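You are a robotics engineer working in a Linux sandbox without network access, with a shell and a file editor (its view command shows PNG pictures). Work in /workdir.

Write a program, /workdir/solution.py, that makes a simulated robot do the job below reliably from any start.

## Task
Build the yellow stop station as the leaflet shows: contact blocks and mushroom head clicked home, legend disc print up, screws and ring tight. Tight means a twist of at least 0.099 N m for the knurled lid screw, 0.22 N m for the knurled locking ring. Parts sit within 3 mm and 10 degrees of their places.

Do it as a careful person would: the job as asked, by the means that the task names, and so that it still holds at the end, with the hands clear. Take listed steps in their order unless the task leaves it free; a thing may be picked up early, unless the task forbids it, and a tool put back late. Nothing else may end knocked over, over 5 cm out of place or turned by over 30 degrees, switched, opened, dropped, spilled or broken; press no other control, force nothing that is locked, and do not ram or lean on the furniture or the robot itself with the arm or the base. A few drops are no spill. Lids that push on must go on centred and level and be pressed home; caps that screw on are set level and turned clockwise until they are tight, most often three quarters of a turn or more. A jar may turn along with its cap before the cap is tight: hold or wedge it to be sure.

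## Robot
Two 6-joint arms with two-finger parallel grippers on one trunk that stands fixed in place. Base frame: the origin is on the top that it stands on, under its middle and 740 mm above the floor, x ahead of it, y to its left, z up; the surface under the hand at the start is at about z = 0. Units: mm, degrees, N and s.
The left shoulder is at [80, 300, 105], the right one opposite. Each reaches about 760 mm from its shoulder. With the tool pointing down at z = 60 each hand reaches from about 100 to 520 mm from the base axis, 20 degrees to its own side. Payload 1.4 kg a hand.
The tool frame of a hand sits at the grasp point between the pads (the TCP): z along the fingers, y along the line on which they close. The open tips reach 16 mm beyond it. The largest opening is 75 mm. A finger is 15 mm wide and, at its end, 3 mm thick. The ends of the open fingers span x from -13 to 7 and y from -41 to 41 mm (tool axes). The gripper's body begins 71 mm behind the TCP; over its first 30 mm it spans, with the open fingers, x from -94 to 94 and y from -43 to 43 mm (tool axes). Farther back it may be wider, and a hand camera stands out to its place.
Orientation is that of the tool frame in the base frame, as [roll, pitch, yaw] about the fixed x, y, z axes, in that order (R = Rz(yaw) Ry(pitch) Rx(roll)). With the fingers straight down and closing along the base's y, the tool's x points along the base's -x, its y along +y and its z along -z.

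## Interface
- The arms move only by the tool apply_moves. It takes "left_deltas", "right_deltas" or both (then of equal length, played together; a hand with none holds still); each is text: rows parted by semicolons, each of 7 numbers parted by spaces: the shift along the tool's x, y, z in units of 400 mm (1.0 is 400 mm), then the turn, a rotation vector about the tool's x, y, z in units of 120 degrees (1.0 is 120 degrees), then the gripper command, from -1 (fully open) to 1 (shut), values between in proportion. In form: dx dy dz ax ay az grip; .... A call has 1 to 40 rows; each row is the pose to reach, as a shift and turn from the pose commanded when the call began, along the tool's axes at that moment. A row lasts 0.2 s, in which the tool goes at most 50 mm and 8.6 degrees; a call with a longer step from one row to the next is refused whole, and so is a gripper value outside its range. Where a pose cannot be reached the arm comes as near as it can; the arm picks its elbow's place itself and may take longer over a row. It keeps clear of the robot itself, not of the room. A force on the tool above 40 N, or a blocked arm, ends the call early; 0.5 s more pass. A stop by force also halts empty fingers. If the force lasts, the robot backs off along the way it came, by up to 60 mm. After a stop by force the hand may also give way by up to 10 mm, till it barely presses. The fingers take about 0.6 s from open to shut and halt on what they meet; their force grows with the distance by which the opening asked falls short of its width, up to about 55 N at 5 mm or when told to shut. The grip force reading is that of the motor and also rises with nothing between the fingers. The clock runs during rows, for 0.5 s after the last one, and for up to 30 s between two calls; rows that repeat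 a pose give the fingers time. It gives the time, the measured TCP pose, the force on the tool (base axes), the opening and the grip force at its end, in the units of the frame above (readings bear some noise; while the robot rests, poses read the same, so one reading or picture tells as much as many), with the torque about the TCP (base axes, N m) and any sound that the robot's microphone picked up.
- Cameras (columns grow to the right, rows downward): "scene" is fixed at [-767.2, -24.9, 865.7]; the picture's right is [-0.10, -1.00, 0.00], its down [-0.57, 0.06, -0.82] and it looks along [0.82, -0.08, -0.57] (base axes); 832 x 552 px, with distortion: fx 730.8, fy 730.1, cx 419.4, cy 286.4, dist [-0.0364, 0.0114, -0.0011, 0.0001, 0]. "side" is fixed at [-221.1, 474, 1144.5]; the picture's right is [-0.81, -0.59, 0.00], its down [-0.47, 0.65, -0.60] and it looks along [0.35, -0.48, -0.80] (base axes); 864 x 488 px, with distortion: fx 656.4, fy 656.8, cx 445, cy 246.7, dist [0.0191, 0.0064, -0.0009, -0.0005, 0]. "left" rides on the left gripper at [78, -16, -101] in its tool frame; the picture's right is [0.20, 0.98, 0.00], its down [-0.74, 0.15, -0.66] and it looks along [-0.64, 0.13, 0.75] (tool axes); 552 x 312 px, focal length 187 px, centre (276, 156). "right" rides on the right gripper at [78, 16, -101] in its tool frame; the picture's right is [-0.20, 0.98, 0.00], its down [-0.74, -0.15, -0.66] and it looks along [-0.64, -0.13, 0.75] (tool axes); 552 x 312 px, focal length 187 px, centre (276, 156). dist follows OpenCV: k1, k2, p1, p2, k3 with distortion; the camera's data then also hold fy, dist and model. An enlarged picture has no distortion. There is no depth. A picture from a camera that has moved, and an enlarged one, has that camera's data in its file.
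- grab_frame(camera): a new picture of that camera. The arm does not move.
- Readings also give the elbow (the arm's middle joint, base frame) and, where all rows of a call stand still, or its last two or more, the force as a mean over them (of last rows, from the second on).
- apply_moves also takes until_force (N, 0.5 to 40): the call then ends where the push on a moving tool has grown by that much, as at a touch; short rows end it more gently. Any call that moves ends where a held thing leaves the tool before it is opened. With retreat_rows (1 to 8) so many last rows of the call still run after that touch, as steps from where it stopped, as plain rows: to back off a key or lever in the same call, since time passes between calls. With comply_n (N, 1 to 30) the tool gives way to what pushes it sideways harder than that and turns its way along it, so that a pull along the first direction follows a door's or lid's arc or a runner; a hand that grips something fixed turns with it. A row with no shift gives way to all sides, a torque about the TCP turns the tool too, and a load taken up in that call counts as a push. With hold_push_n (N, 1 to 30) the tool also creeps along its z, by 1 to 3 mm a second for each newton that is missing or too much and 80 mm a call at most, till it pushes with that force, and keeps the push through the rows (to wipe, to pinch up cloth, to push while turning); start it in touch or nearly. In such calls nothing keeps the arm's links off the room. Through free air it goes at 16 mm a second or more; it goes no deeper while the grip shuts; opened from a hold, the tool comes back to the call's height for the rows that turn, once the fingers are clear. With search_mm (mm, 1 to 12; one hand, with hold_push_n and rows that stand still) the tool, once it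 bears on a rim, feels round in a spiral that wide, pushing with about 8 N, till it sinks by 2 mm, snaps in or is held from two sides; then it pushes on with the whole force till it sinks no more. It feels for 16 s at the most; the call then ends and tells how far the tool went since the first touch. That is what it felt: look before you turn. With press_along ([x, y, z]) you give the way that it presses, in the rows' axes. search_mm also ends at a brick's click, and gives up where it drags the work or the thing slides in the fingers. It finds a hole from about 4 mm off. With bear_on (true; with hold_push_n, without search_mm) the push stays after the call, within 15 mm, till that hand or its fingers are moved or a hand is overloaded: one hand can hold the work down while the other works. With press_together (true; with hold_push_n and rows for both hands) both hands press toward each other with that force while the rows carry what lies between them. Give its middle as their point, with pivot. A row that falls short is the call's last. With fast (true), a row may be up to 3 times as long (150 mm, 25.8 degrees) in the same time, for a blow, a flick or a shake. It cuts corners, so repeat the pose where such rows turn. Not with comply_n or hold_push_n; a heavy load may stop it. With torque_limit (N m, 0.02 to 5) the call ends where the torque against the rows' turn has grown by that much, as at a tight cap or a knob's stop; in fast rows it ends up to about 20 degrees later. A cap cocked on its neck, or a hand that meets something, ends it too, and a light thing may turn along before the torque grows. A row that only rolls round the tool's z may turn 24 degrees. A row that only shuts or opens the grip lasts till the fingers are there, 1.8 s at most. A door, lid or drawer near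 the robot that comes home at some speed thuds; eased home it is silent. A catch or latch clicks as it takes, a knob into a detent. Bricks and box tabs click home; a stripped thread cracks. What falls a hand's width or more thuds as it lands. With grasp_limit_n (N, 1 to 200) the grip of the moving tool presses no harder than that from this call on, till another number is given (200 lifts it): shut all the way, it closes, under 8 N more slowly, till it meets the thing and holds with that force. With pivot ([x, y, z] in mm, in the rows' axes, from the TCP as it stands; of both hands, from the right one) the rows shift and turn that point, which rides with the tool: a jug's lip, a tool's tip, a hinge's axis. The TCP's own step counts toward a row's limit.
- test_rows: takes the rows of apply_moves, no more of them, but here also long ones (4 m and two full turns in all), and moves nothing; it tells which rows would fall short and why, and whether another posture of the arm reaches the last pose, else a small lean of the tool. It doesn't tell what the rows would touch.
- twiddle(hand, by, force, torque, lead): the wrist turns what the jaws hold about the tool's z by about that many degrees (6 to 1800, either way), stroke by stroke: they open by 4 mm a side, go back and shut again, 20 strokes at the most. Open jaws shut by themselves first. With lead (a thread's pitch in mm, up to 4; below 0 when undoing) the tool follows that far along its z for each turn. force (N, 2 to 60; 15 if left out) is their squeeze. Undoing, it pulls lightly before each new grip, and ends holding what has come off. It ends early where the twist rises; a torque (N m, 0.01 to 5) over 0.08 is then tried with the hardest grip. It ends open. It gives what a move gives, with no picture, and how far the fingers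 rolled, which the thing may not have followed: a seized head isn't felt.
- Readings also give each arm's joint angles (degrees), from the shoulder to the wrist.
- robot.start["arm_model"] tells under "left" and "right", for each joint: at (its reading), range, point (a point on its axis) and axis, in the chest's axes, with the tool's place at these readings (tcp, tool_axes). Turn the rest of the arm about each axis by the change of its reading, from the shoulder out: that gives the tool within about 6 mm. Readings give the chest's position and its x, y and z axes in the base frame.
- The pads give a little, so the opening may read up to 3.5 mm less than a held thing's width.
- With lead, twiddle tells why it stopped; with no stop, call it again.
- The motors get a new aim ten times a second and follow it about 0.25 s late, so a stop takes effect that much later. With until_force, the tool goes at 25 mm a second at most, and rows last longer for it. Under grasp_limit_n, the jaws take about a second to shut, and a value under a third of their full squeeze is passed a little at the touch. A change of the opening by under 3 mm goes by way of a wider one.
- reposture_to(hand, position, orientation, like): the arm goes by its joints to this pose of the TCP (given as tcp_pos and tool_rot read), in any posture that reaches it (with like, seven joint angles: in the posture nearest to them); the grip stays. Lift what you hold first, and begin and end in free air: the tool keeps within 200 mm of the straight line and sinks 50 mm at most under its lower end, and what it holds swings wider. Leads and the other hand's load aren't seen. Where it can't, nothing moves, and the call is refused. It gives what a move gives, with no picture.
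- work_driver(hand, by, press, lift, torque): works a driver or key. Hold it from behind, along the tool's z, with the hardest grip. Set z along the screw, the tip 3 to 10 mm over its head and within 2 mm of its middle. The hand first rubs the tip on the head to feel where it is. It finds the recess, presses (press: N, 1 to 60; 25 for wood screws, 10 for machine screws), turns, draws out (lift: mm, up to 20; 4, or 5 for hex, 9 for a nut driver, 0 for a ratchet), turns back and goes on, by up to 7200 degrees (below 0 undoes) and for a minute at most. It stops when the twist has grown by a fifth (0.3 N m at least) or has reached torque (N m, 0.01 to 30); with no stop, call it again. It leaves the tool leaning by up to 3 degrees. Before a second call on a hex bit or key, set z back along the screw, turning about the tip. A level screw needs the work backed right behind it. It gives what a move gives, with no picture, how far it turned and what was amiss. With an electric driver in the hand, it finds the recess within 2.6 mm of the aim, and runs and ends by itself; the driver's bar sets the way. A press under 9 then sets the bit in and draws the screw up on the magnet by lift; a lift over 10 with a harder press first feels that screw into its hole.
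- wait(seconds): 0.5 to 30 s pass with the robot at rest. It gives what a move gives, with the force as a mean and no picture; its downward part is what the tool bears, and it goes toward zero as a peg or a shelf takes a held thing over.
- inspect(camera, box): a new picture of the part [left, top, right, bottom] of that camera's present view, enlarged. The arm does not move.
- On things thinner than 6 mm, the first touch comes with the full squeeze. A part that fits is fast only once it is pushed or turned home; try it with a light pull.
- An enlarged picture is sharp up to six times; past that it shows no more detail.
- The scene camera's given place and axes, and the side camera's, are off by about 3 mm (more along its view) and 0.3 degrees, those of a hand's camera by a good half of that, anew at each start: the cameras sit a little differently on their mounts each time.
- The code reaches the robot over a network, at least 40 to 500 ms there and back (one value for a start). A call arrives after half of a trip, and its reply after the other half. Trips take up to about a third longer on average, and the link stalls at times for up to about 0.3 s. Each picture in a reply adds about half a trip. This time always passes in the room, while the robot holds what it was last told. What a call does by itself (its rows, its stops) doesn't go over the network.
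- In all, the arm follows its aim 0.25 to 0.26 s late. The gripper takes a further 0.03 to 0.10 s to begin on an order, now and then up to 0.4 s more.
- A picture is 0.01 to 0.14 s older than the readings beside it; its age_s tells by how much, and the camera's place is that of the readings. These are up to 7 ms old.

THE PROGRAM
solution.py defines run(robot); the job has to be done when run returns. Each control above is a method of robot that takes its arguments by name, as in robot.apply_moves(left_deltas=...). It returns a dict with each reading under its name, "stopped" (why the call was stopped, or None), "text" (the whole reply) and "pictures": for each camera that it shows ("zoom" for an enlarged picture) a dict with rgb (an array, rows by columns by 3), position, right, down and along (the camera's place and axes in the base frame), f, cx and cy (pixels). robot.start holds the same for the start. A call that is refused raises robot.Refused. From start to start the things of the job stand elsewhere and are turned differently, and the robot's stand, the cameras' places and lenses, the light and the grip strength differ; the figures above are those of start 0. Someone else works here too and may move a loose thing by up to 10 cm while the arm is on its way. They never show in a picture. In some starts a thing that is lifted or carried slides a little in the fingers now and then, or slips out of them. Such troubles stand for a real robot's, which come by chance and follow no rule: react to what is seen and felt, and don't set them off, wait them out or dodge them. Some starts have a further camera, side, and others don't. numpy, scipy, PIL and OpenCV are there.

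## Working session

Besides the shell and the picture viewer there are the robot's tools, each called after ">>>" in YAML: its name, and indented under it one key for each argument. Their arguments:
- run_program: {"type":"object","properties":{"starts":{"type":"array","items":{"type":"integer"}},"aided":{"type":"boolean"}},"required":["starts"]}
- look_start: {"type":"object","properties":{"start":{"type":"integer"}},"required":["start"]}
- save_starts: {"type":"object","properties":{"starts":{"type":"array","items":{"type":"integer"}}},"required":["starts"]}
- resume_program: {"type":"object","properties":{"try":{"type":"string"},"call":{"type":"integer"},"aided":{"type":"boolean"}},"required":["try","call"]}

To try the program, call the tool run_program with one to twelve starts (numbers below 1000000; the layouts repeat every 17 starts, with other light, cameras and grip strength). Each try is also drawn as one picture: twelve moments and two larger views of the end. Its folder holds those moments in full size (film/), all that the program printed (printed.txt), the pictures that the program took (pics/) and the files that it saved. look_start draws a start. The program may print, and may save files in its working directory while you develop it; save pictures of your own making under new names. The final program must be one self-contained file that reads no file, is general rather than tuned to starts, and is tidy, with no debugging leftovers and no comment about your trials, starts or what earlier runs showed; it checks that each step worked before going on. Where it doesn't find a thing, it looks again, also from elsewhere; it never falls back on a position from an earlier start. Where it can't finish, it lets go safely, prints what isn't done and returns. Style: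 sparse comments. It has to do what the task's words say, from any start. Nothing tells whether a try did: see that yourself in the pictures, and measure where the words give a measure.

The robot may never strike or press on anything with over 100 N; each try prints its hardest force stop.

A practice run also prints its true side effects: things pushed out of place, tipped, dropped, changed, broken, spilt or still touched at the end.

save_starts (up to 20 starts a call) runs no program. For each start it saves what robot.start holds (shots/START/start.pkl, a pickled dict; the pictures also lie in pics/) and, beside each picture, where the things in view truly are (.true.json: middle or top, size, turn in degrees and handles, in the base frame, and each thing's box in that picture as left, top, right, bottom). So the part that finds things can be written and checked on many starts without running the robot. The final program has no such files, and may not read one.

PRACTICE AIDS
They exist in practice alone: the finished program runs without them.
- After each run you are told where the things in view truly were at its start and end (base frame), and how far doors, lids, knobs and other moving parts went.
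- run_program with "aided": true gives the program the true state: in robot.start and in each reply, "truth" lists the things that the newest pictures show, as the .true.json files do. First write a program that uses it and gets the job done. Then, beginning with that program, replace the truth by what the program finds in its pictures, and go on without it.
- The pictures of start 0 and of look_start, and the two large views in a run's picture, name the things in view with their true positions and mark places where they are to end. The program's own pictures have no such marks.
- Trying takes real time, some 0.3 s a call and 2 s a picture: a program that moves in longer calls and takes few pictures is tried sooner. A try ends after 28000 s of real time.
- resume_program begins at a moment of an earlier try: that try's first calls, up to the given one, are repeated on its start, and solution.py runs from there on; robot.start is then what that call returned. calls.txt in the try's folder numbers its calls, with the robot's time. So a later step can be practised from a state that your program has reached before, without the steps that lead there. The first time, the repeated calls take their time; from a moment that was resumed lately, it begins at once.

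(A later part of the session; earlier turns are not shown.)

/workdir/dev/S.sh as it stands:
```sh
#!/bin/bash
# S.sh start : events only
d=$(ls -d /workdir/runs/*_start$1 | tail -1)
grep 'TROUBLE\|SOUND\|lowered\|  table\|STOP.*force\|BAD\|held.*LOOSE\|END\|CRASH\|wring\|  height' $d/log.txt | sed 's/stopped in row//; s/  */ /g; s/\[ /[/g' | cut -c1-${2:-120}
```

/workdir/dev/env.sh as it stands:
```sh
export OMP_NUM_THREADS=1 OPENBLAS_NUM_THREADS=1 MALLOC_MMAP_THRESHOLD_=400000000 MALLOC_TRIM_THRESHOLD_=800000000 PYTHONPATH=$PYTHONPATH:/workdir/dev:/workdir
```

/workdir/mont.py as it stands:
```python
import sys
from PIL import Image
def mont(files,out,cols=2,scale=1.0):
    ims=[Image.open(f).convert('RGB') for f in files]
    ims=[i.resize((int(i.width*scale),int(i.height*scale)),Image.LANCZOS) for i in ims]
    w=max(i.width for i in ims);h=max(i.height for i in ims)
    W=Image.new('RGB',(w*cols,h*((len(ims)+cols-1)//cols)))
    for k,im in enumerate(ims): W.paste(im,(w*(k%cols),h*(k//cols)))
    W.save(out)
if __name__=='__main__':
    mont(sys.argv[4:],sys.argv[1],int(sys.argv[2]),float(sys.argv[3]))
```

View /tmp/m.png

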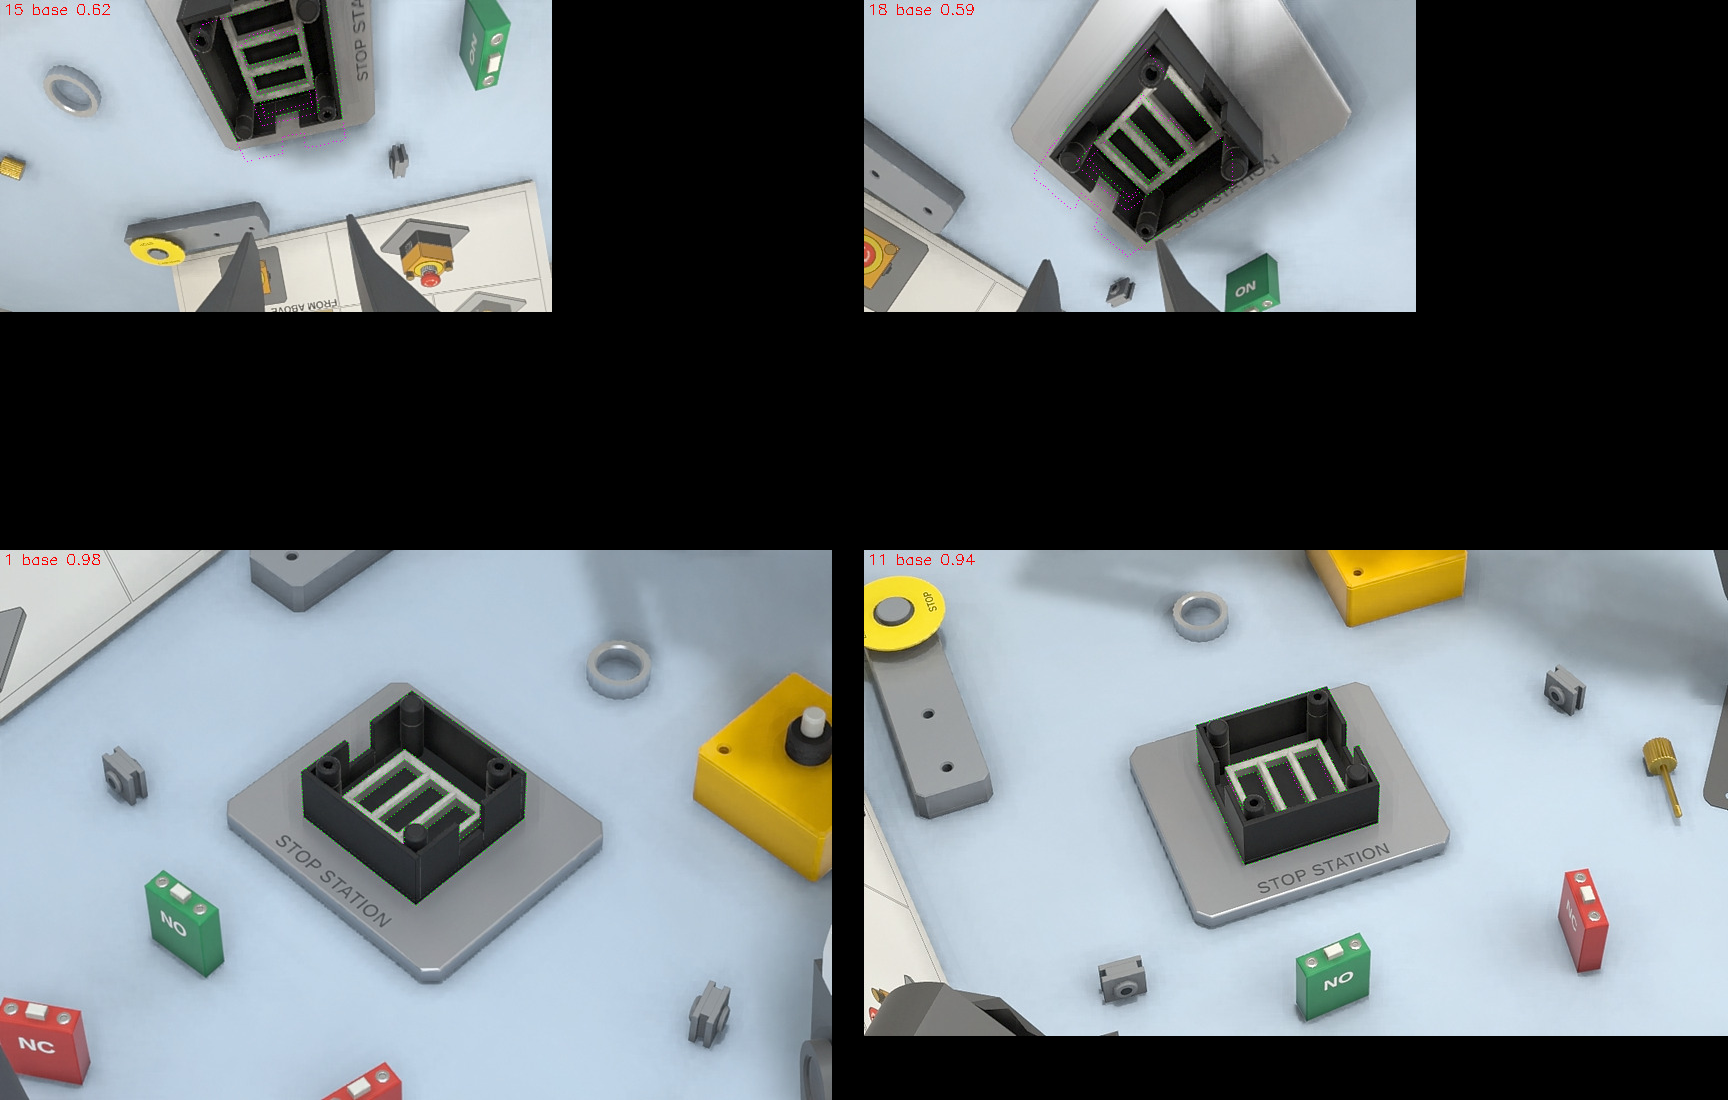

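```bash
cd /workdir && . dev/env.sh; grep -E "fit[0-9]+ (right|left) base" runs/056_start4012/log.txt | head -4; grep -E "fit[0-9]+ (right|left) base.* s=0\.(4|5)" runs/055_start4002/log.txt runs/055_start4001/log.txt runs/057_start4037/log.txt; n=$(grep -E "fit[0-9]+ (right|left) base" runs/056_start4012/log.txt | head -1 | sed -E 's/ *fit([0-9]+).*/\1/'); F="runs/056_start4012/fits/$n.jpg"; for r in 055_start4002 055_start4001 057_start4037; do for k in $(grep -E "fit[0-9]+ (right|left) base.* s=0\.(4|5)" runs/$r/log.txt | sed -E 's/ *fit([0-9]+).*/\1/'); do F="$F runs/$r/fits/$k.jpg"; done; done; echo $F; python3 mont.py /tmp/m.png 3 1 $F
```

```text
  fit013 right base ok s=0.60 z=2.4 len=827 [-12.34  -5.67  -3.72   2.83   3.3   -2.51]  
  fit016 right base ok LOOSE s=0.93 z=3.2 len=892 [-12.53   1.04   1.46   0.28   1.84   0.37]  
  fit020 right base ok LOOSE s=0.90 z=2.5 len=862 [-10.37   2.8   -0.31   0.43   1.32   0.25]  
  fit023 right base ok LOOSE s=0.94 z=2.2 len=843 [-6.88  2.8   0.4   0.43  1.22 -0.15]  
runs/055_start4002/log.txt:  fit103 right base ok s=0.44 z=2.1 len=320 [0.16 4.6  0.19 0.09 0.07 0.08]  
runs/055_start4002/log.txt:  fit105 right base ok s=0.47 z=1.0 len=335 [-0.01 -0.7   0.2  -0.01  0.04 -0.12]  
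runs/055_start4002/log.txt:  fit107 right base ok s=0.55 z=0.3 len=260 [-0.08 -0.02 -0.08  0.02  0.01 -0.02]  
runs/055_start4002/log.txt:  fit109 right base ok s=0.58 z=0.7 len=279 [-0.31  0.12  0.12  0.    0.07  0.03]  
runs/055_start4001/log.txt:  fit158 right base ok s=0.55 z=0.7 len=251 [ 0.08 -0.12  0.18  0.   -0.02 -0.12]  
runs/057_start4037/log.txt:  fit124 left base ok LOOSE s=0.58 z=4.3 len=391 [0.39 0.39 2.02 0.03 3.33 2.02]  
runs/056_start4012/fits/013.jpg runs/055_start4002/fits/103.jpg runs/055_start4002/fits/105.jpg runs/055_start4002/fits/107.jpg runs/055_start4002/fits/109.jpg runs/055_start4001/fits/158.jpg runs/057_start4037/fits/124.jpg
```

View /tmp/m.png

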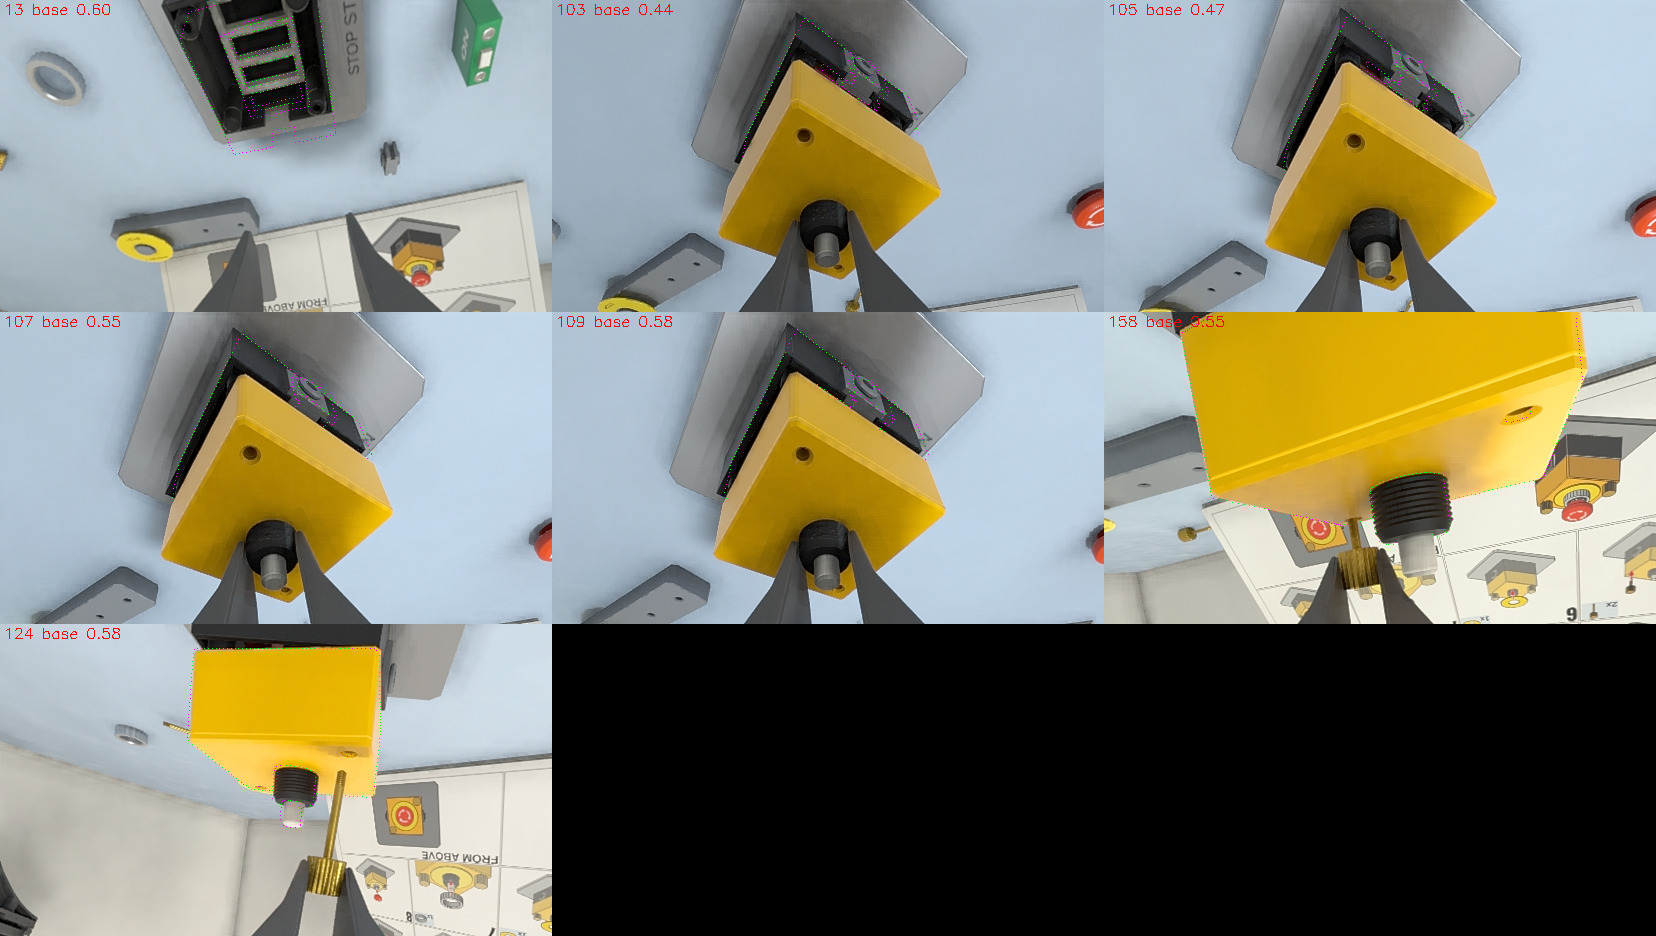

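```bash
cd /workdir && grep -n -B32 -A22 "fit124" runs/057_start4037/log.txt | cut -c1-170
```

```text
210-  fit108 right lid ok s=0.93 z=0.7 len=444 [ 0.39 -0.15 -1.02 -0.04 -0.15  0.02]  
211-  fit109 right base ok s=0.89 z=1.2 len=932 [ 0.21  1.48  0.05  0.03 -0.07  0.18]  
212-  plan lid [ 445.68 -251.07    0.06] right total 5.0 direct lean 22 w 20.6 0 None tilt 0.00 up [ 0. -0.  1.] 
213-    rec right lid [ 445.69 -251.08   29.81] merit 0.95 [ 443.54 -250.16   -3.08] up [-0.    0.01  1.  ] 
214-  fit110 right lid ok s=0.90 z=2.2 len=432 [ 2.43  0.86 -2.83  0.27 -0.06 -0.03]  
215-  fit111 right lid ok s=0.85 z=2.2 len=395 [ 1.1  -0.5  -0.96  0.18  0.05  0.02]  
216-  at grasp [0.52 0.2  1.8 ]
217-  at grasp [0.6  0.4  0.84]
218-  shut 20.5 20.6 53.8
219-  fit112 right lid(held) ok s=0.91 z=1.4 len=368 [-0.02  0.8  -0.2   0.9   0.24 -0.11]  
220-  target 0 5.1
221-  fit113 right base ok s=0.86 z=0.6 len=384 [ 0.45  0.22  0.24  0.04 -0.1   0.04]  
222-  fit114 right lid(held) ok s=0.89 z=0.7 len=370 [-0.03  0.06 -0.07  0.11  0.06 -0.04]  
223-  fit115 right base ok s=0.87 z=0.3 len=389 [-0.07  0.12 -0.    0.03 -0.    0.01]  
224-  fit116 right lid(held) ok s=0.91 z=0.5 len=371 [-0.01  0.04 -0.04  0.06  0.02 -0.02]  
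225-  fit117 right base ok s=0.87 z=0.9 len=311 [ 0.27  0.59  0.21  0.02 -0.03  0.05]  
226-  fit118 right lid(held) ok s=0.88 z=0.3 len=367 [-0.01  0.02 -0.03  0.04  0.01  0.  ]  
227-  miss [ 0.45 -0.47  7.42 -0.11  0.07  0.14]
228-  press 15 F [0.25, 0.67, 15.01] z 96.8 []
229-  fit119 right base ok s=0.82 z=1.1 len=304 [-0.49 -0.09 -0.18 -0.03  0.05  0.03]  
230-  fit120 right lid(held) ok LOOSE s=0.85 z=0.9 len=368 [ 2.87  1.11  0.02  1.44 -3.85  0.96]  
231-  lowered 0 [ 0.43 -0.59  2.48 -1.61  3.21  1.2 ] False
232-CHECKPOINT 259 DONE lid t=379
233-  plan screw [ 177.41 -100.84    7.7 ] left total 7.2 direct lean -35 w 15.4 0 None tilt 0.00 up [-1.  0. -0.] 
234-    rec left screw [ 167.68 -102.66    7.7 ] merit 0.82 [173.8  -99.58   8.71] up [-1. -0. -0.] 
235-  fit121 left screw ok s=0.79 z=3.1 len=126 [-0.66  1.84 -3.16  0.56  0.02  0.09]  
236-  fit122 left screw ok LOOSE s=0.67 z=1.1 len=128 [-2.29 -0.37 -0.73  0.53 -0.35 -0.04]  
237-  table 3 2.8818649426712764
238-  at grasp [ 0.11 -0.44  1.17]
239-  shut 14.6 15.4 54.5
240-  fit123 left screw(held) ok s=0.75 z=1.1 len=106 [-0.27  0.15 -0.7   0.14  0.24 -0.  ]  
241-  target 0 4.4
242:  fit124 left base ok LOOSE s=0.58 z=4.3 len=391 [0.39 0.39 2.02 0.03 3.33 2.02]  
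243-  fit125 left screw(held) ok s=0.76 z=0.2 len=101 [-0.05  0.02  0.    0.01  0.02 -0.  ]  
244-  fit126 left base ok LOOSE s=0.81 z=1.8 len=387 [-2.53  0.05  0.21 -0.09  1.22 -0.5 ]  
245-  fit127 left screw(held) ok s=0.78 z=0.1 len=103 [-0.02  0.    0.01  0.    0.09  0.  ]  
246-  fit128 left base ok LOOSE s=0.84 z=1.0 len=382 [-0.6  -0.44 -0.03 -0.05  0.63  0.2 ]  
247-  fit129 left screw(held) ok s=0.70 z=0.1 len=102 [-0.02 -0.    0.   -0.    0.06  0.  ]  
248-  miss [-0.67  0.05 36.85  0.24 -0.36 -0.16]
249-  fit130 left base ok s=0.82 z=1.1 len=368 [-0.27  0.07  0.36 -0.13  0.14  0.02]  
250-  fit131 left screw(held) ok s=0.69 z=0.0 len=84 [-0.02 -0.    0.    0.01  0.01 -0.  ]  
251-  lowered 25.6 [-0.44 -1.99 26.32 -0.35  0.44  0.03] False
252-  fit132 left base ok LOOSE s=0.82 z=1.1 len=334 [-2.    0.4  -0.15  0.02  0.66 -0.6 ]  
253-  fit133 left screw(held) ok s=0.69 z=0.1 len=60 [-0.02 -0.   -0.    0.01  0.02 -0.  ]  
254-  lowered 14 [ 0.02 -1.98 13.88 -0.   -0.19  0.49] False
255-  fit134 left base ok LOOSE s=0.73 z=1.4 len=387 [1.59 0.29 0.4  0.12 0.82 0.2 ]  
256-    best_of screw [0.23 0.54 0.51 0.49 0.26 0.22 0.09 0.16 0.15 0.13 0.13 0.16 0.16 0.13 0.14]
257-  fit135 left screw ok s=0.54 z=2.2 len=61 [-0.03  0.78  1.67 -0.72  0.13 -0.03]  
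258-  height screw 0.54 [ 0.28  0.02  4.17  0.31  0.66 -0.03]
259-  strokes [(0, 82, 82.0), (6, 80, 71.0), (12, 78, 60.0), (18, 75, 48.0), (24, 72, 36.0), (30, 69, 24.0)]
260-  fit136 left base ok LOOSE s=0.83 z=2.4 len=381 [-5.76  1.65  1.53  0.97  1.34 -0.72]  
261-  stroke 243 True 14.8 [0.39, 0.17, 0.06] t=450
262-  fit137 left base ok LOOSE s=0.63 z=2.1 len=382 [-3.6  -0.61 -1.02 -0.15 -1.3  -1.11]  
263-  stroke 486 True 14.8 [0.27, 0.25, 0.06] t=464
264-  fit138 left base ok LOOSE s=0.78 z=1.3 len=385 [ 0.23 -0.52 -0.81 -0.28 -0.85 -0.05]  
```

```bash
cd /workdir && dev/S.sh 4021 150 | sed -n '1,200p' | grep -n -v "stroke " | sed -n '20,110p'
```

```text
20: lowered 25.6 [-1.65 -2.35 33.93 -1.2 0.22 -0.47] False
21: lowered 25.6 [-0.12 0.38 25.39 0. 0.08 0.08] False
22: fit151 left screw(held) BAD s=0.00 z=0.0 len=0 [0. 0. -0. -0. 0. 0.] 
23: fit153 left screw(held) BAD s=0.00 z=0.0 len=0 [0. 0. -0. 0. 0. 0.] 
24:TROUBLE the screw is not where it should be t=516
25: table 3 0.6263060634641935
26: lowered 25.6 [-0.19 -0.51 25.27 0.12 -0.06 0.03] False
27: lowered 14 [-0.48 -0.69 12.35 0.16 -0.11 0.07] False
28: height screw 0.41 [-0.88 -0.33 17.22 -0.9 0.12 0.01]
29: height screw 0.96 [0.24 0.24 6.69 -1.13 -0.61 0.05]
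30: wring [0.2 0.13 0.12 0.12 0.17 0.11 0.13 0.18 0.19 0.24 0.28] z 93.3
31: height screw 0.80 [0.19 0.4 1.87 0.64 -1.36 0.02]
32: table 3 1.2251742696566605
33: table 3 -1.3530986224978232
34: lowered 25.6 [4.99 -1.77 34.48 -0.48 -1.25 0.14] False
35: lowered 25.6 [5.23 -1.58 34.46 -0.38 -1.27 0.01] False
36: lowered 25.6 [-0.96 0.05 33.78 -0.46 -1.06 -0.1 ] False
37: lowered 25.6 [7.62 -3.11 34.33 -0.58 -1.7 0.01] False
38: lowered 25.6 [-1.71 1.06 32.23 -0.28 -0.68 0.09] False
39:TROUBLE the screw doesn't go in t=867
40: lowered 25.6 [4.78 -2.03 34.44 -0.43 -1.34 0.05] False
41: lowered 25.6 [5.23 -3.41 34.39 -0.59 -1.11 -0.15] False
42: lowered 25.6 [-0.42 0.5 33.46 -0.23 -0.78 -0.07] False
43: lowered 25.6 [8.1 -2.26 34.43 -0.59 -1.58 0.2 ] False
44: lowered 25.6 [-1.66 0.68 32.24 -0.27 -0.88 -0.16] False
45:TROUBLE the screw doesn't go in t=924
46: lowered 25.6 [5.44 -1.83 34.22 -0.46 -1.65 0.05] False
47: lowered 25.6 [7.22 -2.47 34.23 -0.63 -1.69 0.15] False
48: lowered 25.6 [-0.58 0.69 32.14 -0.32 -0.55 0.01] False
49: lowered 25.6 [8.23 -3.14 34.25 -0.51 -1.62 0.12] False
50: lowered 25.6 [-1.41 0.95 27.21 -0.16 -0.55 -0.1 ] False
51: lowered 14 [-0.5 1.04 13.79 0.28 -0.15 -0.3 ] False
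52: height screw 0.55 [-0.16 -0.07 1.08 0.29 -0.27 -0.01]
53: wring [0.01 0.13 0.08 0.22 0.19 0.17 0.14 0.13 0.13 0.28 0.18 0.09 0.17 0.16 0.21 0.19 0.23] z 92.9
54: height screw 0.86 [-0.1 -0.23 0.48 -0.55 0.06 -0.02]
55: lowered 7.5 [-0.05 0.53 4.25 0.19 0.25 -0.01] False
56: height legend disc 0.95 [0.42 0.36 0.88 -0.2 0.94 0.03]
57: table 3 -0.8277489282037696
58: lowered 9.5 [-0.01 -0.4 10.91 -0.35 0.19 0.09] False
59: lowered 9.5 [-0.1 -0.86 11.52 -0.43 0.17 0.08] False
60: lowered 9.5 [0.16 -0.47 9.09 -0.48 -0.15 -0.01] False
61: wring [0.1 0.14 0.16 0.23 0.2 0.21 0.25 0.29 0.44 0.48] z 93.7
62: height ring 0.42 [0.08 -0.05 0.45 -0.07 -0.29 0.03]
63: SOUND left 1443.3 ['heard: snap']
64: lowered 0 [0.19 -0.07 0.34 -0.16 0.07 0.07] True
65:END 11 t=1455 cpu 129 rss 230
```

```bash
cd /workdir && for d in runs/0[45]*; do [ -f $d/log.txt ] && grep -B1 "DONE lid" $d/log.txt | grep lowered | sed "s/^/$(basename $d)/"; done | awk '{gsub(/[\[\]]/," "); printf "%s z=%.1f tilt=%.1f xy=%.1f\n",$1,$6,sqrt($7*$7+$8*$8),sqrt($4*$4+$5*$5)}' | sort -t= -k2 -n | awk '{printf "%s %s %s %s | ", substr($1,10),$2,$3,$4; if (NR%5==0) print ""}'
```

```text
2009 z=-0.7 tilt=0.2 xy=0.4 | 4015 z=-0.7 tilt=0.1 xy=0.8 | 4005 z=-0.6 tilt=0.3 xy=0.6 | 1107 z=-0.5 tilt=0.4 xy=0.1 | 2017 z=-0.5 tilt=0.3 xy=0.3 | 
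2022 z=-0.5 tilt=0.3 xy=0.7 | 3011 z=-0.5 tilt=0.3 xy=0.3 | 4031 z=-0.5 tilt=0.3 xy=0.4 | 2011 z=-0.4 tilt=0.4 xy=0.4 | 2019 z=-0.4 tilt=0.3 xy=0.8 | 
1114 z=-0.3 tilt=0.3 xy=0.8 | 2008 z=-0.3 tilt=0.2 xy=0.1 | 2013 z=-0.3 tilt=0.1 xy=0.2 | 2016 z=-0.3 tilt=0.1 xy=0.5 | 2016 z=-0.3 tilt=0.3 xy=0.3 | 
2029 z=-0.3 tilt=0.3 xy=0.6 | 3001 z=-0.3 tilt=0.4 xy=1.1 | 3003 z=-0.3 tilt=0.3 xy=0.4 | 4000 z=-0.3 tilt=0.2 xy=0.1 | 4014 z=-0.3 tilt=0.2 xy=0.2 | 
4021 z=-0.3 tilt=0.3 xy=0.6 | 4033 z=-0.3 tilt=0.7 xy=0.9 | 2014 z=-0.2 tilt=0.5 xy=1.2 | 4006 z=-0.2 tilt=0.4 xy=0.9 | 4008 z=-0.2 tilt=0.1 xy=0.7 | 
2015 z=-0.1 tilt=0.4 xy=1.2 | 2023 z=-0.1 tilt=0.0 xy=0.6 | 3008 z=-0.1 tilt=0.2 xy=0.5 | 3013 z=-0.1 tilt=0.3 xy=0.7 | 4004 z=-0.1 tilt=0.3 xy=1.3 | 
4010 z=-0.1 tilt=0.1 xy=0.7 | 1111 z=-0.0 tilt=1.2 xy=1.1 | 2007 z=-0.0 tilt=0.1 xy=0.7 | 2020 z=-0.0 tilt=0.3 xy=0.8 | 3004 z=0.0 tilt=0.4 xy=0.8 | 
4011 z=0.0 tilt=0.2 xy=0.4 | 4030 z=-0.0 tilt=0.3 xy=0.6 | 2018 z=0.1 tilt=0.3 xy=0.5 | 2021 z=0.1 tilt=0.1 xy=0.2 | 3009 z=0.1 tilt=0.2 xy=0.7 | 
3011 z=0.1 tilt=0.1 xy=0.4 | 4007 z=0.1 tilt=0.4 xy=1.2 | 4009 z=0.1 tilt=0.3 xy=0.6 | 4013 z=0.1 tilt=0.2 xy=0.7 | 4016 z=0.1 tilt=0.5 xy=1.2 | 
4032 z=0.1 tilt=0.2 xy=0.7 | 3010 z=0.2 tilt=0.2 xy=0.7 | 4002 z=0.2 tilt=0.3 xy=0.9 | 2006 z=0.3 tilt=0.3 xy=0.3 | 3007 z=0.3 tilt=0.4 xy=1.1 | 
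4001 z=0.3 tilt=0.5 xy=1.3 | 4027 z=0.3 tilt=0.2 xy=0.4 | 2010 z=1.2 tilt=0.4 xy=1.2 | 4037 z=2.5 tilt=3.6 xy=0.7 | 
```

```bash
cd /workdir && grep -n "" runs/057_start4021/log.txt | sed -n '/DONE lid/,/TROUBLE the screw doesn/p' | cut -c1-150 | grep -v "stroke " | head -150
```

```text
225:CHECKPOINT 249 DONE lid t=371
226:  plan screw [432.79 103.58   7.7 ] left total 12.6 via table lean -0 w 15.4 0 None tilt -0.00 up [-1.  0.  0.] 
227:    rec left screw [442.38 106.01   7.7 ] merit 0.00
228:  fit115 left screw BAD s=0.00 z=0.0 len=117 [ 0.  0.  0.  0.  0. -0.]  
229:TROUBLE the screw is not where it should be t=382
230:    rec left screw [381.  48.   8.] merit 0.84 [386.76  45.5    6.66] up [-1.   -0.    0.01] 
231:  fit116 left screw ok s=0.80 z=0.3 len=131 [ 0.18 -0.03  0.04 -0.02 -0.06 -0.02]  
232:  GONE mushroom head [176.23 376.66  10.75] scene
233:    rec side mushroom head [177. 363.  17.] merit 0.00
234:  plan screw [386.72  45.53   7.69] left total 19.5 via table lean -0 w 3.4 4.0 None tilt 0.00 up [-1. -0.  0.] 
235:    rec left screw [395.57  41.09   7.69] merit 0.85 [385.76  43.9    8.26] up [-1.  0.  0.] 
236:  fit117 left screw ok s=0.84 z=1.3 len=124 [-0.18  1.83  0.01  0.23  0.    0.01]  
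237:  fit118 left screw ok s=0.78 z=0.8 len=119 [-0.32  0.02 -0.4  -0.03 -0.   -0.01]  
238:  table 3 -1.5578191742527085
239:  table 6 -3.579687780808067
240:  at grasp [-0.78 -0.32  2.82]
241:  at grasp [ 0.46 -1.15  2.09]
242:  at grasp [ 0.76 -1.14  0.12]
243:  shut 2.9 3.4 57.8
244:  fit119 left screw(held) ok s=0.88 z=0.3 len=88 [ 0.12 -0.05  0.    0.21  0.19  0.  ]  
245:  target table [163.19  95.19   7.7 ] up [-1.  0.  0.] 12.9 rest 11.7
246:  fit120 left screw(held) ok s=0.87 z=0.6 len=85 [ 0.04 -0.01 -0.13  0.04  0.38 -0.  ]  
247:    rec left screw [155.56  88.08   7.7 ] merit 0.90 [162.93  95.11   9.06] up [-1.  0. -0.] 
248:  fit121 left screw ok s=0.87 z=0.6 len=122 [-0.47 -0.33  0.    0.02 -0.01  0.  ]  
249:    rec side mushroom head [180. 375.  17.] merit 0.92 [177.94 377.56   0.08] up [-0.  0.  1.] 
250:  fit122 side mushroom head ok s=0.88 z=0.1 len=119 [0.   0.01 0.08 0.01 0.01 0.  ]  
251:  plan screw [162.69  94.95   7.73] left total 7.0 direct lean -35 w 15.4 0 None tilt -0.00 up [-1. -0. -0.] 
252:    rec left screw [155.68  87.96   7.73] merit 0.89 [161.33  97.24   7.95] up [-1.  0. -0.] 
253:  fit123 left screw ok s=0.89 z=2.4 len=126 [-0.16  2.56  0.62 -0.08 -0.03  0.03]  
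254:  fit124 left screw ok s=0.91 z=0.8 len=126 [-0.44  0.31 -0.09  0.08  0.01  0.  ]  
255:  table 3 1.1561159110056707
256:  at grasp [ 1.21 -0.08 -0.12]
257:  shut 14.7 15.4 57.4
258:  fit125 left screw(held) ok s=0.88 z=0.4 len=112 [ 0.03  0.01  0.05  0.3   0.11 -0.  ]  
259:  target 1 4.4
260:  fit126 left base ok s=0.81 z=1.0 len=227 [-1.07  0.79 -0.    0.13  0.13 -0.13]  
261:  fit127 left screw(held) ok s=0.86 z=0.2 len=102 [ 0.05 -0.01 -0.   -0.02 -0.    0.  ]  
262:  fit128 left base ok s=0.77 z=1.5 len=226 [ 0.71 -0.44  0.23 -0.03  0.02  0.1 ]  
263:  fit129 left screw(held) ok s=0.84 z=0.2 len=103 [ 0.03 -0.01 -0.01  0.02  0.12 -0.  ]  
264:  fit130 left base ok s=0.81 z=0.6 len=234 [ 0.2   0.11 -0.12  0.02 -0.02 -0.03]  
265:  fit131 left screw(held) ok s=0.87 z=0.3 len=94 [ 0.05 -0.02  0.01  0.05  0.02 -0.  ]  
266:  miss [-0.25  0.1  37.6   0.14 -0.18 -0.11]
267:  fit132 left base ok s=0.66 z=1.6 len=253 [-0.08 -0.08  0.54  0.06 -0.06  0.03]  
268:  fit133 left screw(held) ok s=0.85 z=0.2 len=78 [ 0.04 -0.01  0.    0.02  0.02 -0.  ]  
269:  lowered 25.6 [-1.16 -1.57 32.65 -0.97  0.52 -0.15] False
270:  fit134 left base ok s=0.80 z=1.0 len=226 [-0.16  0.24 -0.34  0.    0.01  0.  ]  
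271:  fit135 left screw(held) ok s=0.85 z=0.2 len=85 [ 0.05 -0.01  0.   -0.01  0.   -0.  ]  
272:  miss [ 0.21 -2.3  38.28 -0.1   0.08  0.26]
273:  fit136 left base ok s=0.79 z=1.2 len=230 [-0.55  0.13  0.17 -0.    0.02 -0.08]  
274:  fit137 left screw(held) ok s=0.84 z=0.2 len=95 [ 0.04  0.    0.   -0.03 -0.01  0.  ]  
275:  miss [-0.06 -2.2  37.69 -0.1  -0.07  0.3 ]
276:  fit138 left base ok s=0.81 z=0.6 len=229 [-0.33  0.13  0.07 -0.    0.01 -0.06]  
277:  fit139 left screw(held) ok s=0.85 z=0.1 len=95 [ 0.04  0.    0.   -0.02 -0.    0.  ]  
278:  miss [-0.21 -2.02 37.72 -0.12 -0.1   0.29]
279:  fit140 left base ok s=0.80 z=0.3 len=232 [ 0.16 -0.08 -0.02 -0.    0.    0.03]  
280:  fit141 left screw(held) ok s=0.87 z=0.1 len=95 [ 0.04  0.    0.    0.01 -0.01 -0.  ]  
281:  miss [-1.2  -1.08 37.95 -0.03  0.12 -0.02]
282:  fit142 left base ok LOOSE s=0.74 z=0.6 len=247 [-0.23  0.06  0.2   0.32  0.09  0.38]  
283:  fit143 left screw(held) ok s=0.86 z=0.1 len=83 [ 0.04  0.    0.   -0.01 -0.01  0.  ]  
284:  lowered 25.6 [-1.65 -2.35 33.93 -1.2   0.22 -0.47] False
285:  fit144 left base ok s=0.76 z=1.4 len=239 [ 0.84 -0.31 -0.23 -0.11 -0.01 -0.17]  
286:  fit145 left screw(held) ok s=0.86 z=0.1 len=94 [ 0.03  0.    0.   -0.01 -0.01 -0.  ]  
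287:  miss [-0.37  1.52 36.95  0.12 -0.03  0.02]
288:  fit146 left base ok s=0.80 z=0.4 len=233 [-0.09  0.06 -0.03 -0.04 -0.   -0.09]  
289:  fit147 left screw(held) ok s=0.86 z=0.2 len=92 [ 0.03 -0.01  0.    0.03 -0.01 -0.  ]  
290:  miss [ 0.43  1.08 37.41 -0.12 -0.01 -0.1 ]
291:  fit148 left base ok s=0.76 z=1.1 len=278 [ 0.31  0.43 -0.1  -0.01 -0.01 -0.03]  
292:  fit149 left screw(held) ok s=0.83 z=0.1 len=57 [ 0.03  0.01 -0.   -0.    0.    0.  ]  
293:  lowered 25.6 [-0.12  0.38 25.39  0.    0.08  0.08] False
294:  fit150 left base ok s=0.76 z=0.7 len=293 [-0.25  0.39  0.01 -0.02  0.01 -0.06]  
295:  fit151 left screw(held) BAD s=0.00 z=0.0 len=0 [ 0.  0. -0. -0.  0.  0.]  
296:    best_of screw [0.55 0.74 0.67 0.   0.75 0.54 0.6  0.44 0.54 0.59 0.19 0.69 0.57 0.46 0.13 0.18 0.14 0.12 0.1  0.06 0.13 0.49 0.49 0.   0.89 0.
297:  fit152 left screw(held) ok s=0.89 z=1.1 len=11 [-0.42  0.54  2.95  0.06  2.34 -0.  ]  
298:  fit153 left screw(held) BAD s=0.00 z=0.0 len=0 [ 0.  0. -0.  0.  0.  0.]  
299:TROUBLE the screw is not where it should be t=516
300:    rec left legend disc [ 444. -135.   31.] merit 0.74 [ 457.17 -121.92   30.45] up [-0. -0.  1.] 
301:    rec left legend disc [ 165. -147.   31.] merit 0.00
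302:    rec left screw [ 144. -228.    8.] merit 0.00
303:    rec left screw [ 537. -177.    8.] merit 0.00
304:    rec left screw [ 480. -204.    8.] merit 0.00
305:  target table [163.19  95.19   7.7 ] up [-1.  0.  0.] 12.5 rest 11.4
306:  fit154 left screw(held) ok s=0.79 z=1.1 len=103 [ 0.03  0.05 -0.   -0.14 -2.17  0.  ]  
307:    rec left screw [155.56  88.05   7.7 ] merit 0.90 [163.09  95.08   7.72] up [-1. -0. -0.] 
308:  fit155 left screw ok s=0.88 z=0.2 len=124 [ 0.01 -0.31  0.38 -0.37  0.02 -0.  ]  
309:  plan screw [162.89  95.05   7.7 ] left total 8.5 direct lean -35 w 15.4 0 None tilt 0.00 up [-1.  0. -0.] 
310:    rec left screw [155.9   88.04   7.7 ] merit 0.89 [161.97  94.79   7.94] up [-1. -0. -0.] 
311:  fit156 left screw ok s=0.87 z=1.4 len=126 [-0.13  0.46 -0.82  0.29  0.02 -0.01]  
312:  fit157 left screw ok s=0.92 z=0.7 len=128 [-0.24 -0.11 -0.32  0.14  0.01  0.01]  
313:  table 3 0.6263060634641935
314:  at grasp [ 1.33 -0.63 -0.5 ]
315:  shut 14.7 15.4 58.0
316:  fit158 left screw(held) ok s=0.87 z=0.1 len=112 [ 0.   -0.01 -0.02  0.05 -0.04 -0.  ]  
317:  target 0 4.4
318:  fit159 left base ok s=0.81 z=1.7 len=374 [-1.14 -0.01  1.29 -0.17  0.19  0.1 ]  
319:  fit160 left screw(held) ok s=0.60 z=0.2 len=108 [ 0.03 -0.02 -0.    0.03  0.03  0.  ]  
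320:  fit161 left base ok s=0.79 z=0.8 len=294 [ 0.51 -0.26  0.08 -0.05  0.04  0.11]  
321:  fit162 left screw(held) ok s=0.64 z=0.3 len=107 [ 0.02 -0.02  0.02 -0.    0.11  0.  ]  
322:  fit163 left base ok LOOSE s=0.83 z=0.6 len=364 [-0.37  0.13 -0.16 -0.24  0.21  0.06]  
323:  fit164 left screw(held) ok s=0.56 z=0.1 len=109 [ 0.02  0.    0.01 -0.01  0.05  0.  ]  
324:  miss [ 0.   -0.41 38.55  0.21 -0.15  0.05]
325:  fit165 left base ok s=0.82 z=0.8 len=333 [-0.41 -0.07  0.18 -0.13  0.08 -0.07]  
326:  fit166 left screw(held) ok s=0.54 z=0.2 len=89 [ 0.03 -0.01  0.01 -0.    0.08  0.  ]  
327:  lowered 25.6 [-0.19 -0.51 25.27  0.12 -0.06  0.03] False
328:  fit167 left base ok s=0.84 z=1.2 len=302 [ 0.62 -0.69  0.03 -0.11  0.06  0.15]  
329:  fit168 left screw(held) ok s=0.58 z=0.1 len=66 [ 0.02 -0.   -0.    0.03 -0.03 -0.  ]  
330:  lowered 14 [-0.48 -0.69 12.35  0.16 -0.11  0.07] False
331:  fit169 left base ok s=0.80 z=0.7 len=367 [-0.45  0.43  0.32 -0.03  0.07 -0.04]  
332:    best_of screw [0.22 0.25 0.22 0.24 0.17 0.22 0.34 0.41 0.27 0.24 0.25 0.22 0.23 0.21 0.2 ]
333:  fit170 left screw ok s=0.41 z=1.6 len=90 [ 0.01 -0.74 -0.29  0.12 -0.91  0.01]  
334:  height screw 0.41 [-0.88 -0.33 17.22 -0.9   0.12  0.01]
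335:  fit171 left base ok s=0.83 z=1.3 len=406 [ 1.33  0.24 -0.34  0.21 -0.15 -0.05]  
336:    best_of screw [0.84 0.9  0.95 0.95 0.96 0.28 0.23 0.16 0.11 0.08 0.09 0.08 0.09 0.06 0.04]
337:  fit172 left screw ok s=0.96 z=3.4 len=66 [-0.82 -0.29 -3.32  0.88 -0.93  0.05]  
338:  height screw 0.96 [ 0.24  0.24  6.69 -1.13 -0.61  0.05]
339:  strokes [(0, 83, 83.0), (6, 80, 71.0), (12, 78, 60.0), (18, 75, 48.0), (24, 72, 36.0), (30, 69, 24.0)]
340:  fit173 left base ok s=0.86 z=1.1 len=379 [-0.65  0.47 -0.21  0.23  0.02 -0.1 ]  
342:  fit174 left base ok s=0.82 z=3.0 len=365 [-3.32 -1.43 -0.07 -0.1   0.25 -0.34]  
344:  fit175 left base ok s=0.83 z=1.6 len=372 [-1.34 -0.85 -0.27 -0.07  0.13  0.03]  
346:  fit176 left base ok s=0.84 z=1.0 len=379 [-1.07 -0.13 -0.07 -0.02  0.09 -0.08]  
348:  fit177 left base ok s=0.84 z=0.6 len=381 [-0.57  0.4  -0.11  0.02  0.06 -0.06]  
350:  fit178 left base ok s=0.83 z=0.8 len=375 [-0.87  0.37 -0.17  0.02  0.07 -0.04]  
351:  STOP left 668.4 stopped in row 15 (left hand): the torque grew by the amount asked; the commanded pose is now the measured one [] [-1.0, 1.4, -0
353:  fit179 left base ok s=0.84 z=0.3 len=375 [-0.15  0.2  -0.18  0.01  0.02  0.  ]  
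354:  wring [0.2  0.13 0.12 0.12 0.17 0.11 0.13 0.18 0.19 0.24 0.28] z 93.3
355:  fit180 left base ok s=0.87 z=2.2 len=387 [ 0.75  1.8  -0.09  0.29 -0.08 -0.02]  
356:    best_of screw [0.77 0.8  0.76 0.82 0.31 0.23 0.21 0.18 0.11 0.13 0.09 0.12 0.04 0.06 0.06]
357:  fit181 left screw ok s=0.80 z=1.6 len=64 [ 0.14 -0.57 -0.65  1.15  0.97  0.02]  
358:  height screw 0.80 [ 0.19  0.4   1.87  0.64 -1.36  0.02]
359:CHECKPOINT 426 DONE screw t=692
360:  plan screw [ 153.49 -200.55    7.7 ] left total 13.3 via table lean 22 w 15.4 0 None tilt 0.00 up [-1.  0.  0.] 
361:    rec left screw [ 158.06 -191.77    7.7 ] merit 0.91 [ 152.35 -203.55    9.51] up [-1.  0.  0.] 
362:  fit182 left screw ok s=0.85 z=3.4 len=103 [-2.11  0.24  2.42 -0.09 -0.16  0.06]  
363:  fit183 left screw ok LOOSE s=0.85 z=1.7 len=94 [-2.98 -1.86 -0.32  0.3  -0.62  0.06]  
364:  fit184 left screw ok s=0.86 z=1.2 len=94 [-0.34 -0.35  0.39  0.02 -0.15  0.04]  
365:  table 3 1.2251742696566605
366:  at grasp [ 1.01 -0.27 -0.98]
367:  shut 14.3 15.4 58.5
368:  fit185 left screw(held) ok s=0.85 z=0.8 len=66 [-0.41  0.12  0.18 -0.1  -0.26  0.  ]  
369:  target table [211.19 -75.19   7.7 ] up [-1.  0.  0.] 12.4 rest 12.3
370:  fit186 left screw(held) ok s=0.86 z=0.2 len=66 [-0.02  0.01 -0.02  0.   -0.03  0.  ]  
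371:    rec left screw [205.06 -70.59   7.7 ] merit 0.95 [213.37 -77.88   8.68] up [-1.  0.  0.] 
372:  fit187 left screw ok s=0.90 z=1.0 len=102 [-0.52  0.76  1.65  0.2  -0.06  0.  ]  
373:  plan screw [213.08 -78.04   7.73] right total 8.8 direct lean -35 w 15.4 0 None tilt 0.00 up [-1.  0.  0.] 
374:  fit188 right fingers ok s=0.97 z=1.5 len=187 [-0.65 -0.02  4.25 -0.01  0.08 -0.02]  
375:  fit189 right fingers ok s=0.96 z=0.7 len=206 [ 0.1   0.04 -0.2   0.    0.    0.  ]  
376:  fit190 right base ok s=0.82 z=1.1 len=379 [ 1.42 12.47  5.78  2.59 -0.81 -2.  ]  
377:    rec right mushroom head [180. 363.  17.] merit 0.96 [176.43 377.78  -0.62] up [ 0.   -0.01  1.  ] 
378:  fit191 right mushroom head ok s=0.92 z=0.5 len=141 [-1.39 -0.21  0.01 -0.02 -0.02  0.22]  
379:  fit192 right base ok s=0.88 z=1.2 len=472 [-0.01 -0.48  0.09 -0.32 -0.08  0.43]  
380:  fit193 right base ok s=0.83 z=1.0 len=480 [-0.83 -0.75 -0.06  0.13 -0.03 -0.17]  
```

```bash
cd /workdir && . dev/env.sh; sed -n '381,440p' runs/057_start4021/log.txt | cut -c1-120 | grep -v " rec "; R=runs/057_start4021/fits; python3 mont.py /tmp/m.png 3 1 $R/130.jpg $R/131.jpg $R/150.jpg $R/163.jpg $R/164.jpg $R/202.jpg $R/203.jpg $R/204.jpg $R/205.jpg
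```

```text
  fit194 right base ok s=0.87 z=0.9 len=480 [ 0.02  1.2  -0.18  0.08  0.03  0.12]  
  plan screw [213.08 -78.04   7.73] right total 6.9 direct lean -35 w 15.4 0 None tilt 0.00 up [-1.  0.  0.] 
  fit195 right screw ok s=0.83 z=1.2 len=128 [ 0.43 -3.28 -2.54  0.14 -0.01  0.21]  
  fit196 right screw ok s=0.93 z=1.2 len=125 [ 0.63 -0.1  -1.12 -0.14 -0.09  0.04]  
  fit197 right screw ok s=0.92 z=1.2 len=125 [ 0.13  0.21 -0.2  -0.02 -0.02  0.04]  
  table 3 -1.3530986224978232
  at grasp [-0.09 -0.26 -0.78]
  shut 14.6 15.4 58.0
  fit198 right screw(held) ok s=0.81 z=2.2 len=115 [ 0.33  0.47 -0.42  1.4  -1.66 -0.  ]  
  target 0 5.4
  fit199 right base ok LOOSE s=0.83 z=1.2 len=342 [ 0.81  0.44 -0.23  0.6  -0.49 -0.21]  
  fit200 right screw(held) ok s=0.87 z=0.7 len=110 [ 0.09 -0.05  0.03 -0.16 -0.1  -0.  ]  
  fit201 right base ok s=0.80 z=1.6 len=341 [-0.22 -1.02  0.36  0.06 -0.09 -0.07]  
  fit202 right screw(held) ok s=0.85 z=0.5 len=112 [ 0.05 -0.02 -0.01 -0.11  0.04 -0.  ]  
  fit203 right base ok s=0.80 z=0.6 len=366 [-0.12 -0.24 -0.16  0.01 -0.04 -0.07]  
  fit204 right screw(held) ok s=0.80 z=0.5 len=114 [ 0.06 -0.02  0.   -0.1   0.02 -0.  ]  
  miss [ 0.25 -0.45 37.19 -0.19  0.08  0.17]
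  fit205 right base ok s=0.77 z=1.8 len=356 [-0.26 -0.05 -0.64  0.01 -0.   -0.04]  
  fit206 right screw(held) ok s=0.80 z=0.6 len=112 [ 0.01 -0.02 -0.04 -0.05  0.31 -0.  ]  
  lowered 25.6 [ 4.99 -1.77 34.48 -0.48 -1.25  0.14] False
  fit207 right base ok s=0.79 z=2.1 len=367 [ 0.63  0.09  0.79  0.   -0.11  0.01]  
  fit208 right screw(held) ok s=0.83 z=0.4 len=113 [ 0.08 -0.02  0.01 -0.06 -0.05 -0.  ]  
  miss [-0.41 -0.94 35.69  0.03  0.49 -0.26]
  fit209 right base ok s=0.81 z=1.4 len=350 [ 0.31  1.4   0.04  0.05 -0.03  0.16]  
  fit210 right screw(held) ok s=0.83 z=0.3 len=107 [ 0.04 -0.02 -0.01 -0.03  0.04 -0.  ]  
  miss [ 1.92 -1.51 38.25 -0.23 -0.01 -0.21]
  fit211 right base ok s=0.81 z=0.6 len=350 [-0.1  -0.38  0.09  0.01 -0.04 -0.06]  
  fit212 right screw(held) ok s=0.82 z=0.4 len=102 [ 0.05 -0.03  0.   -0.06 -0.06 -0.  ]  
  miss [ 2.57  0.1  38.47 -0.16 -0.17  0.37]
  fit213 right base ok s=0.81 z=0.7 len=356 [-0.15 -0.45 -0.09  0.01 -0.02 -0.06]  
  fit214 right screw(held) ok s=0.79 z=0.3 len=102 [ 0.04 -0.02 -0.   -0.05 -0.08  0.  ]  
  miss [ 1.83  0.13 37.44  0.06 -0.13  0.06]
  fit215 right base ok s=0.75 z=1.5 len=357 [-0.32 -0.36 -0.46  0.    0.01 -0.05]  
  fit216 right screw(held) ok s=0.78 z=0.4 len=102 [-0.02 -0.   -0.04 -0.01  0.22  0.  ]  
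  lowered 25.6 [ 5.23 -1.58 34.46 -0.38 -1.27  0.01] False
  fit217 right base ok s=0.80 z=1.7 len=374 [ 0.46  0.55  0.56  0.02 -0.09  0.06]  
  fit218 right screw(held) ok s=0.81 z=0.3 len=103 [ 0.02 -0.01 -0.02 -0.02  0.11  0.  ]  
  miss [-2.09  1.17 36.69  0.25  0.25 -0.03]
  fit219 right base ok s=0.81 z=1.0 len=351 [-0.05 -0.55  0.18  0.01 -0.04 -0.07]  
  fit220 right screw(held) ok s=0.84 z=0.2 len=103 [ 0.03 -0.01 -0.01 -0.02  0.04  0.  ]  
  miss [ 0.31 -0.7  39.25 -0.27 -0.24 -0.13]
  fit221 right base ok s=0.81 z=0.6 len=354 [-0.08 -0.07 -0.1   0.01 -0.01 -0.01]  
  fit222 right screw(held) ok s=0.82 z=0.3 len=103 [ 0.04 -0.02  0.01 -0.03 -0.05  0.  ]  
  miss [-0.19  0.37 38.93 -0.18 -0.23  0.11]
  fit223 right base ok s=0.81 z=1.2 len=360 [-0.2  -0.11 -0.42 -0.01  0.01  0.  ]  
  fit224 right screw(held) ok s=0.79 z=0.2 len=103 [ 0.04 -0.01  0.   -0.04 -0.03  0.  ]  
  lowered 25.6 [-0.96  0.05 33.78 -0.46 -1.06 -0.1 ] False
  fit225 right base ok s=0.80 z=0.9 len=340 [ 0.2   0.    0.31  0.03 -0.06 -0.01]  
  fit226 right screw(held) ok s=0.87 z=0.2 len=103 [ 0.04 -0.01 -0.   -0.02 -0.    0.  ]  
  miss [ 2.62 -0.94 41.07 -0.37 -0.55  0.21]
  fit227 right base ok s=0.73 z=2.1 len=350 [-0.43 -0.2  -0.74  0.01  0.04 -0.05]  
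  fit228 right screw(held) ok s=0.80 z=0.2 len=101 [ 0.03 -0.01 -0.01 -0.02  0.04  0.  ]  
  lowered 25.6 [ 7.62 -3.11 34.33 -0.58 -1.7   0.01] False
  fit229 right base ok s=0.81 z=2.0 len=359 [ 0.68  1.02  0.65  0.04 -0.11  0.1 ]  
  fit230 right screw(held) ok s=0.84 z=0.2 len=105 [ 0.04 -0.01  0.   -0.02 -0.02  0.  ]  
  miss [-1.44 -0.63 37.5  -0.14 -0.12 -0.3 ]
  fit231 right base ok s=0.81 z=1.3 len=368 [ 0.1  -0.13  0.26  0.01 -0.06 -0.  ]  
  fit232 right screw(held) ok s=0.81 z=0.2 len=105 [ 0.03 -0.01 -0.01 -0.01  0.02  0.  ]  
  miss [-1.74  0.81 37.64 -0.12  0.04 -0.04]
```

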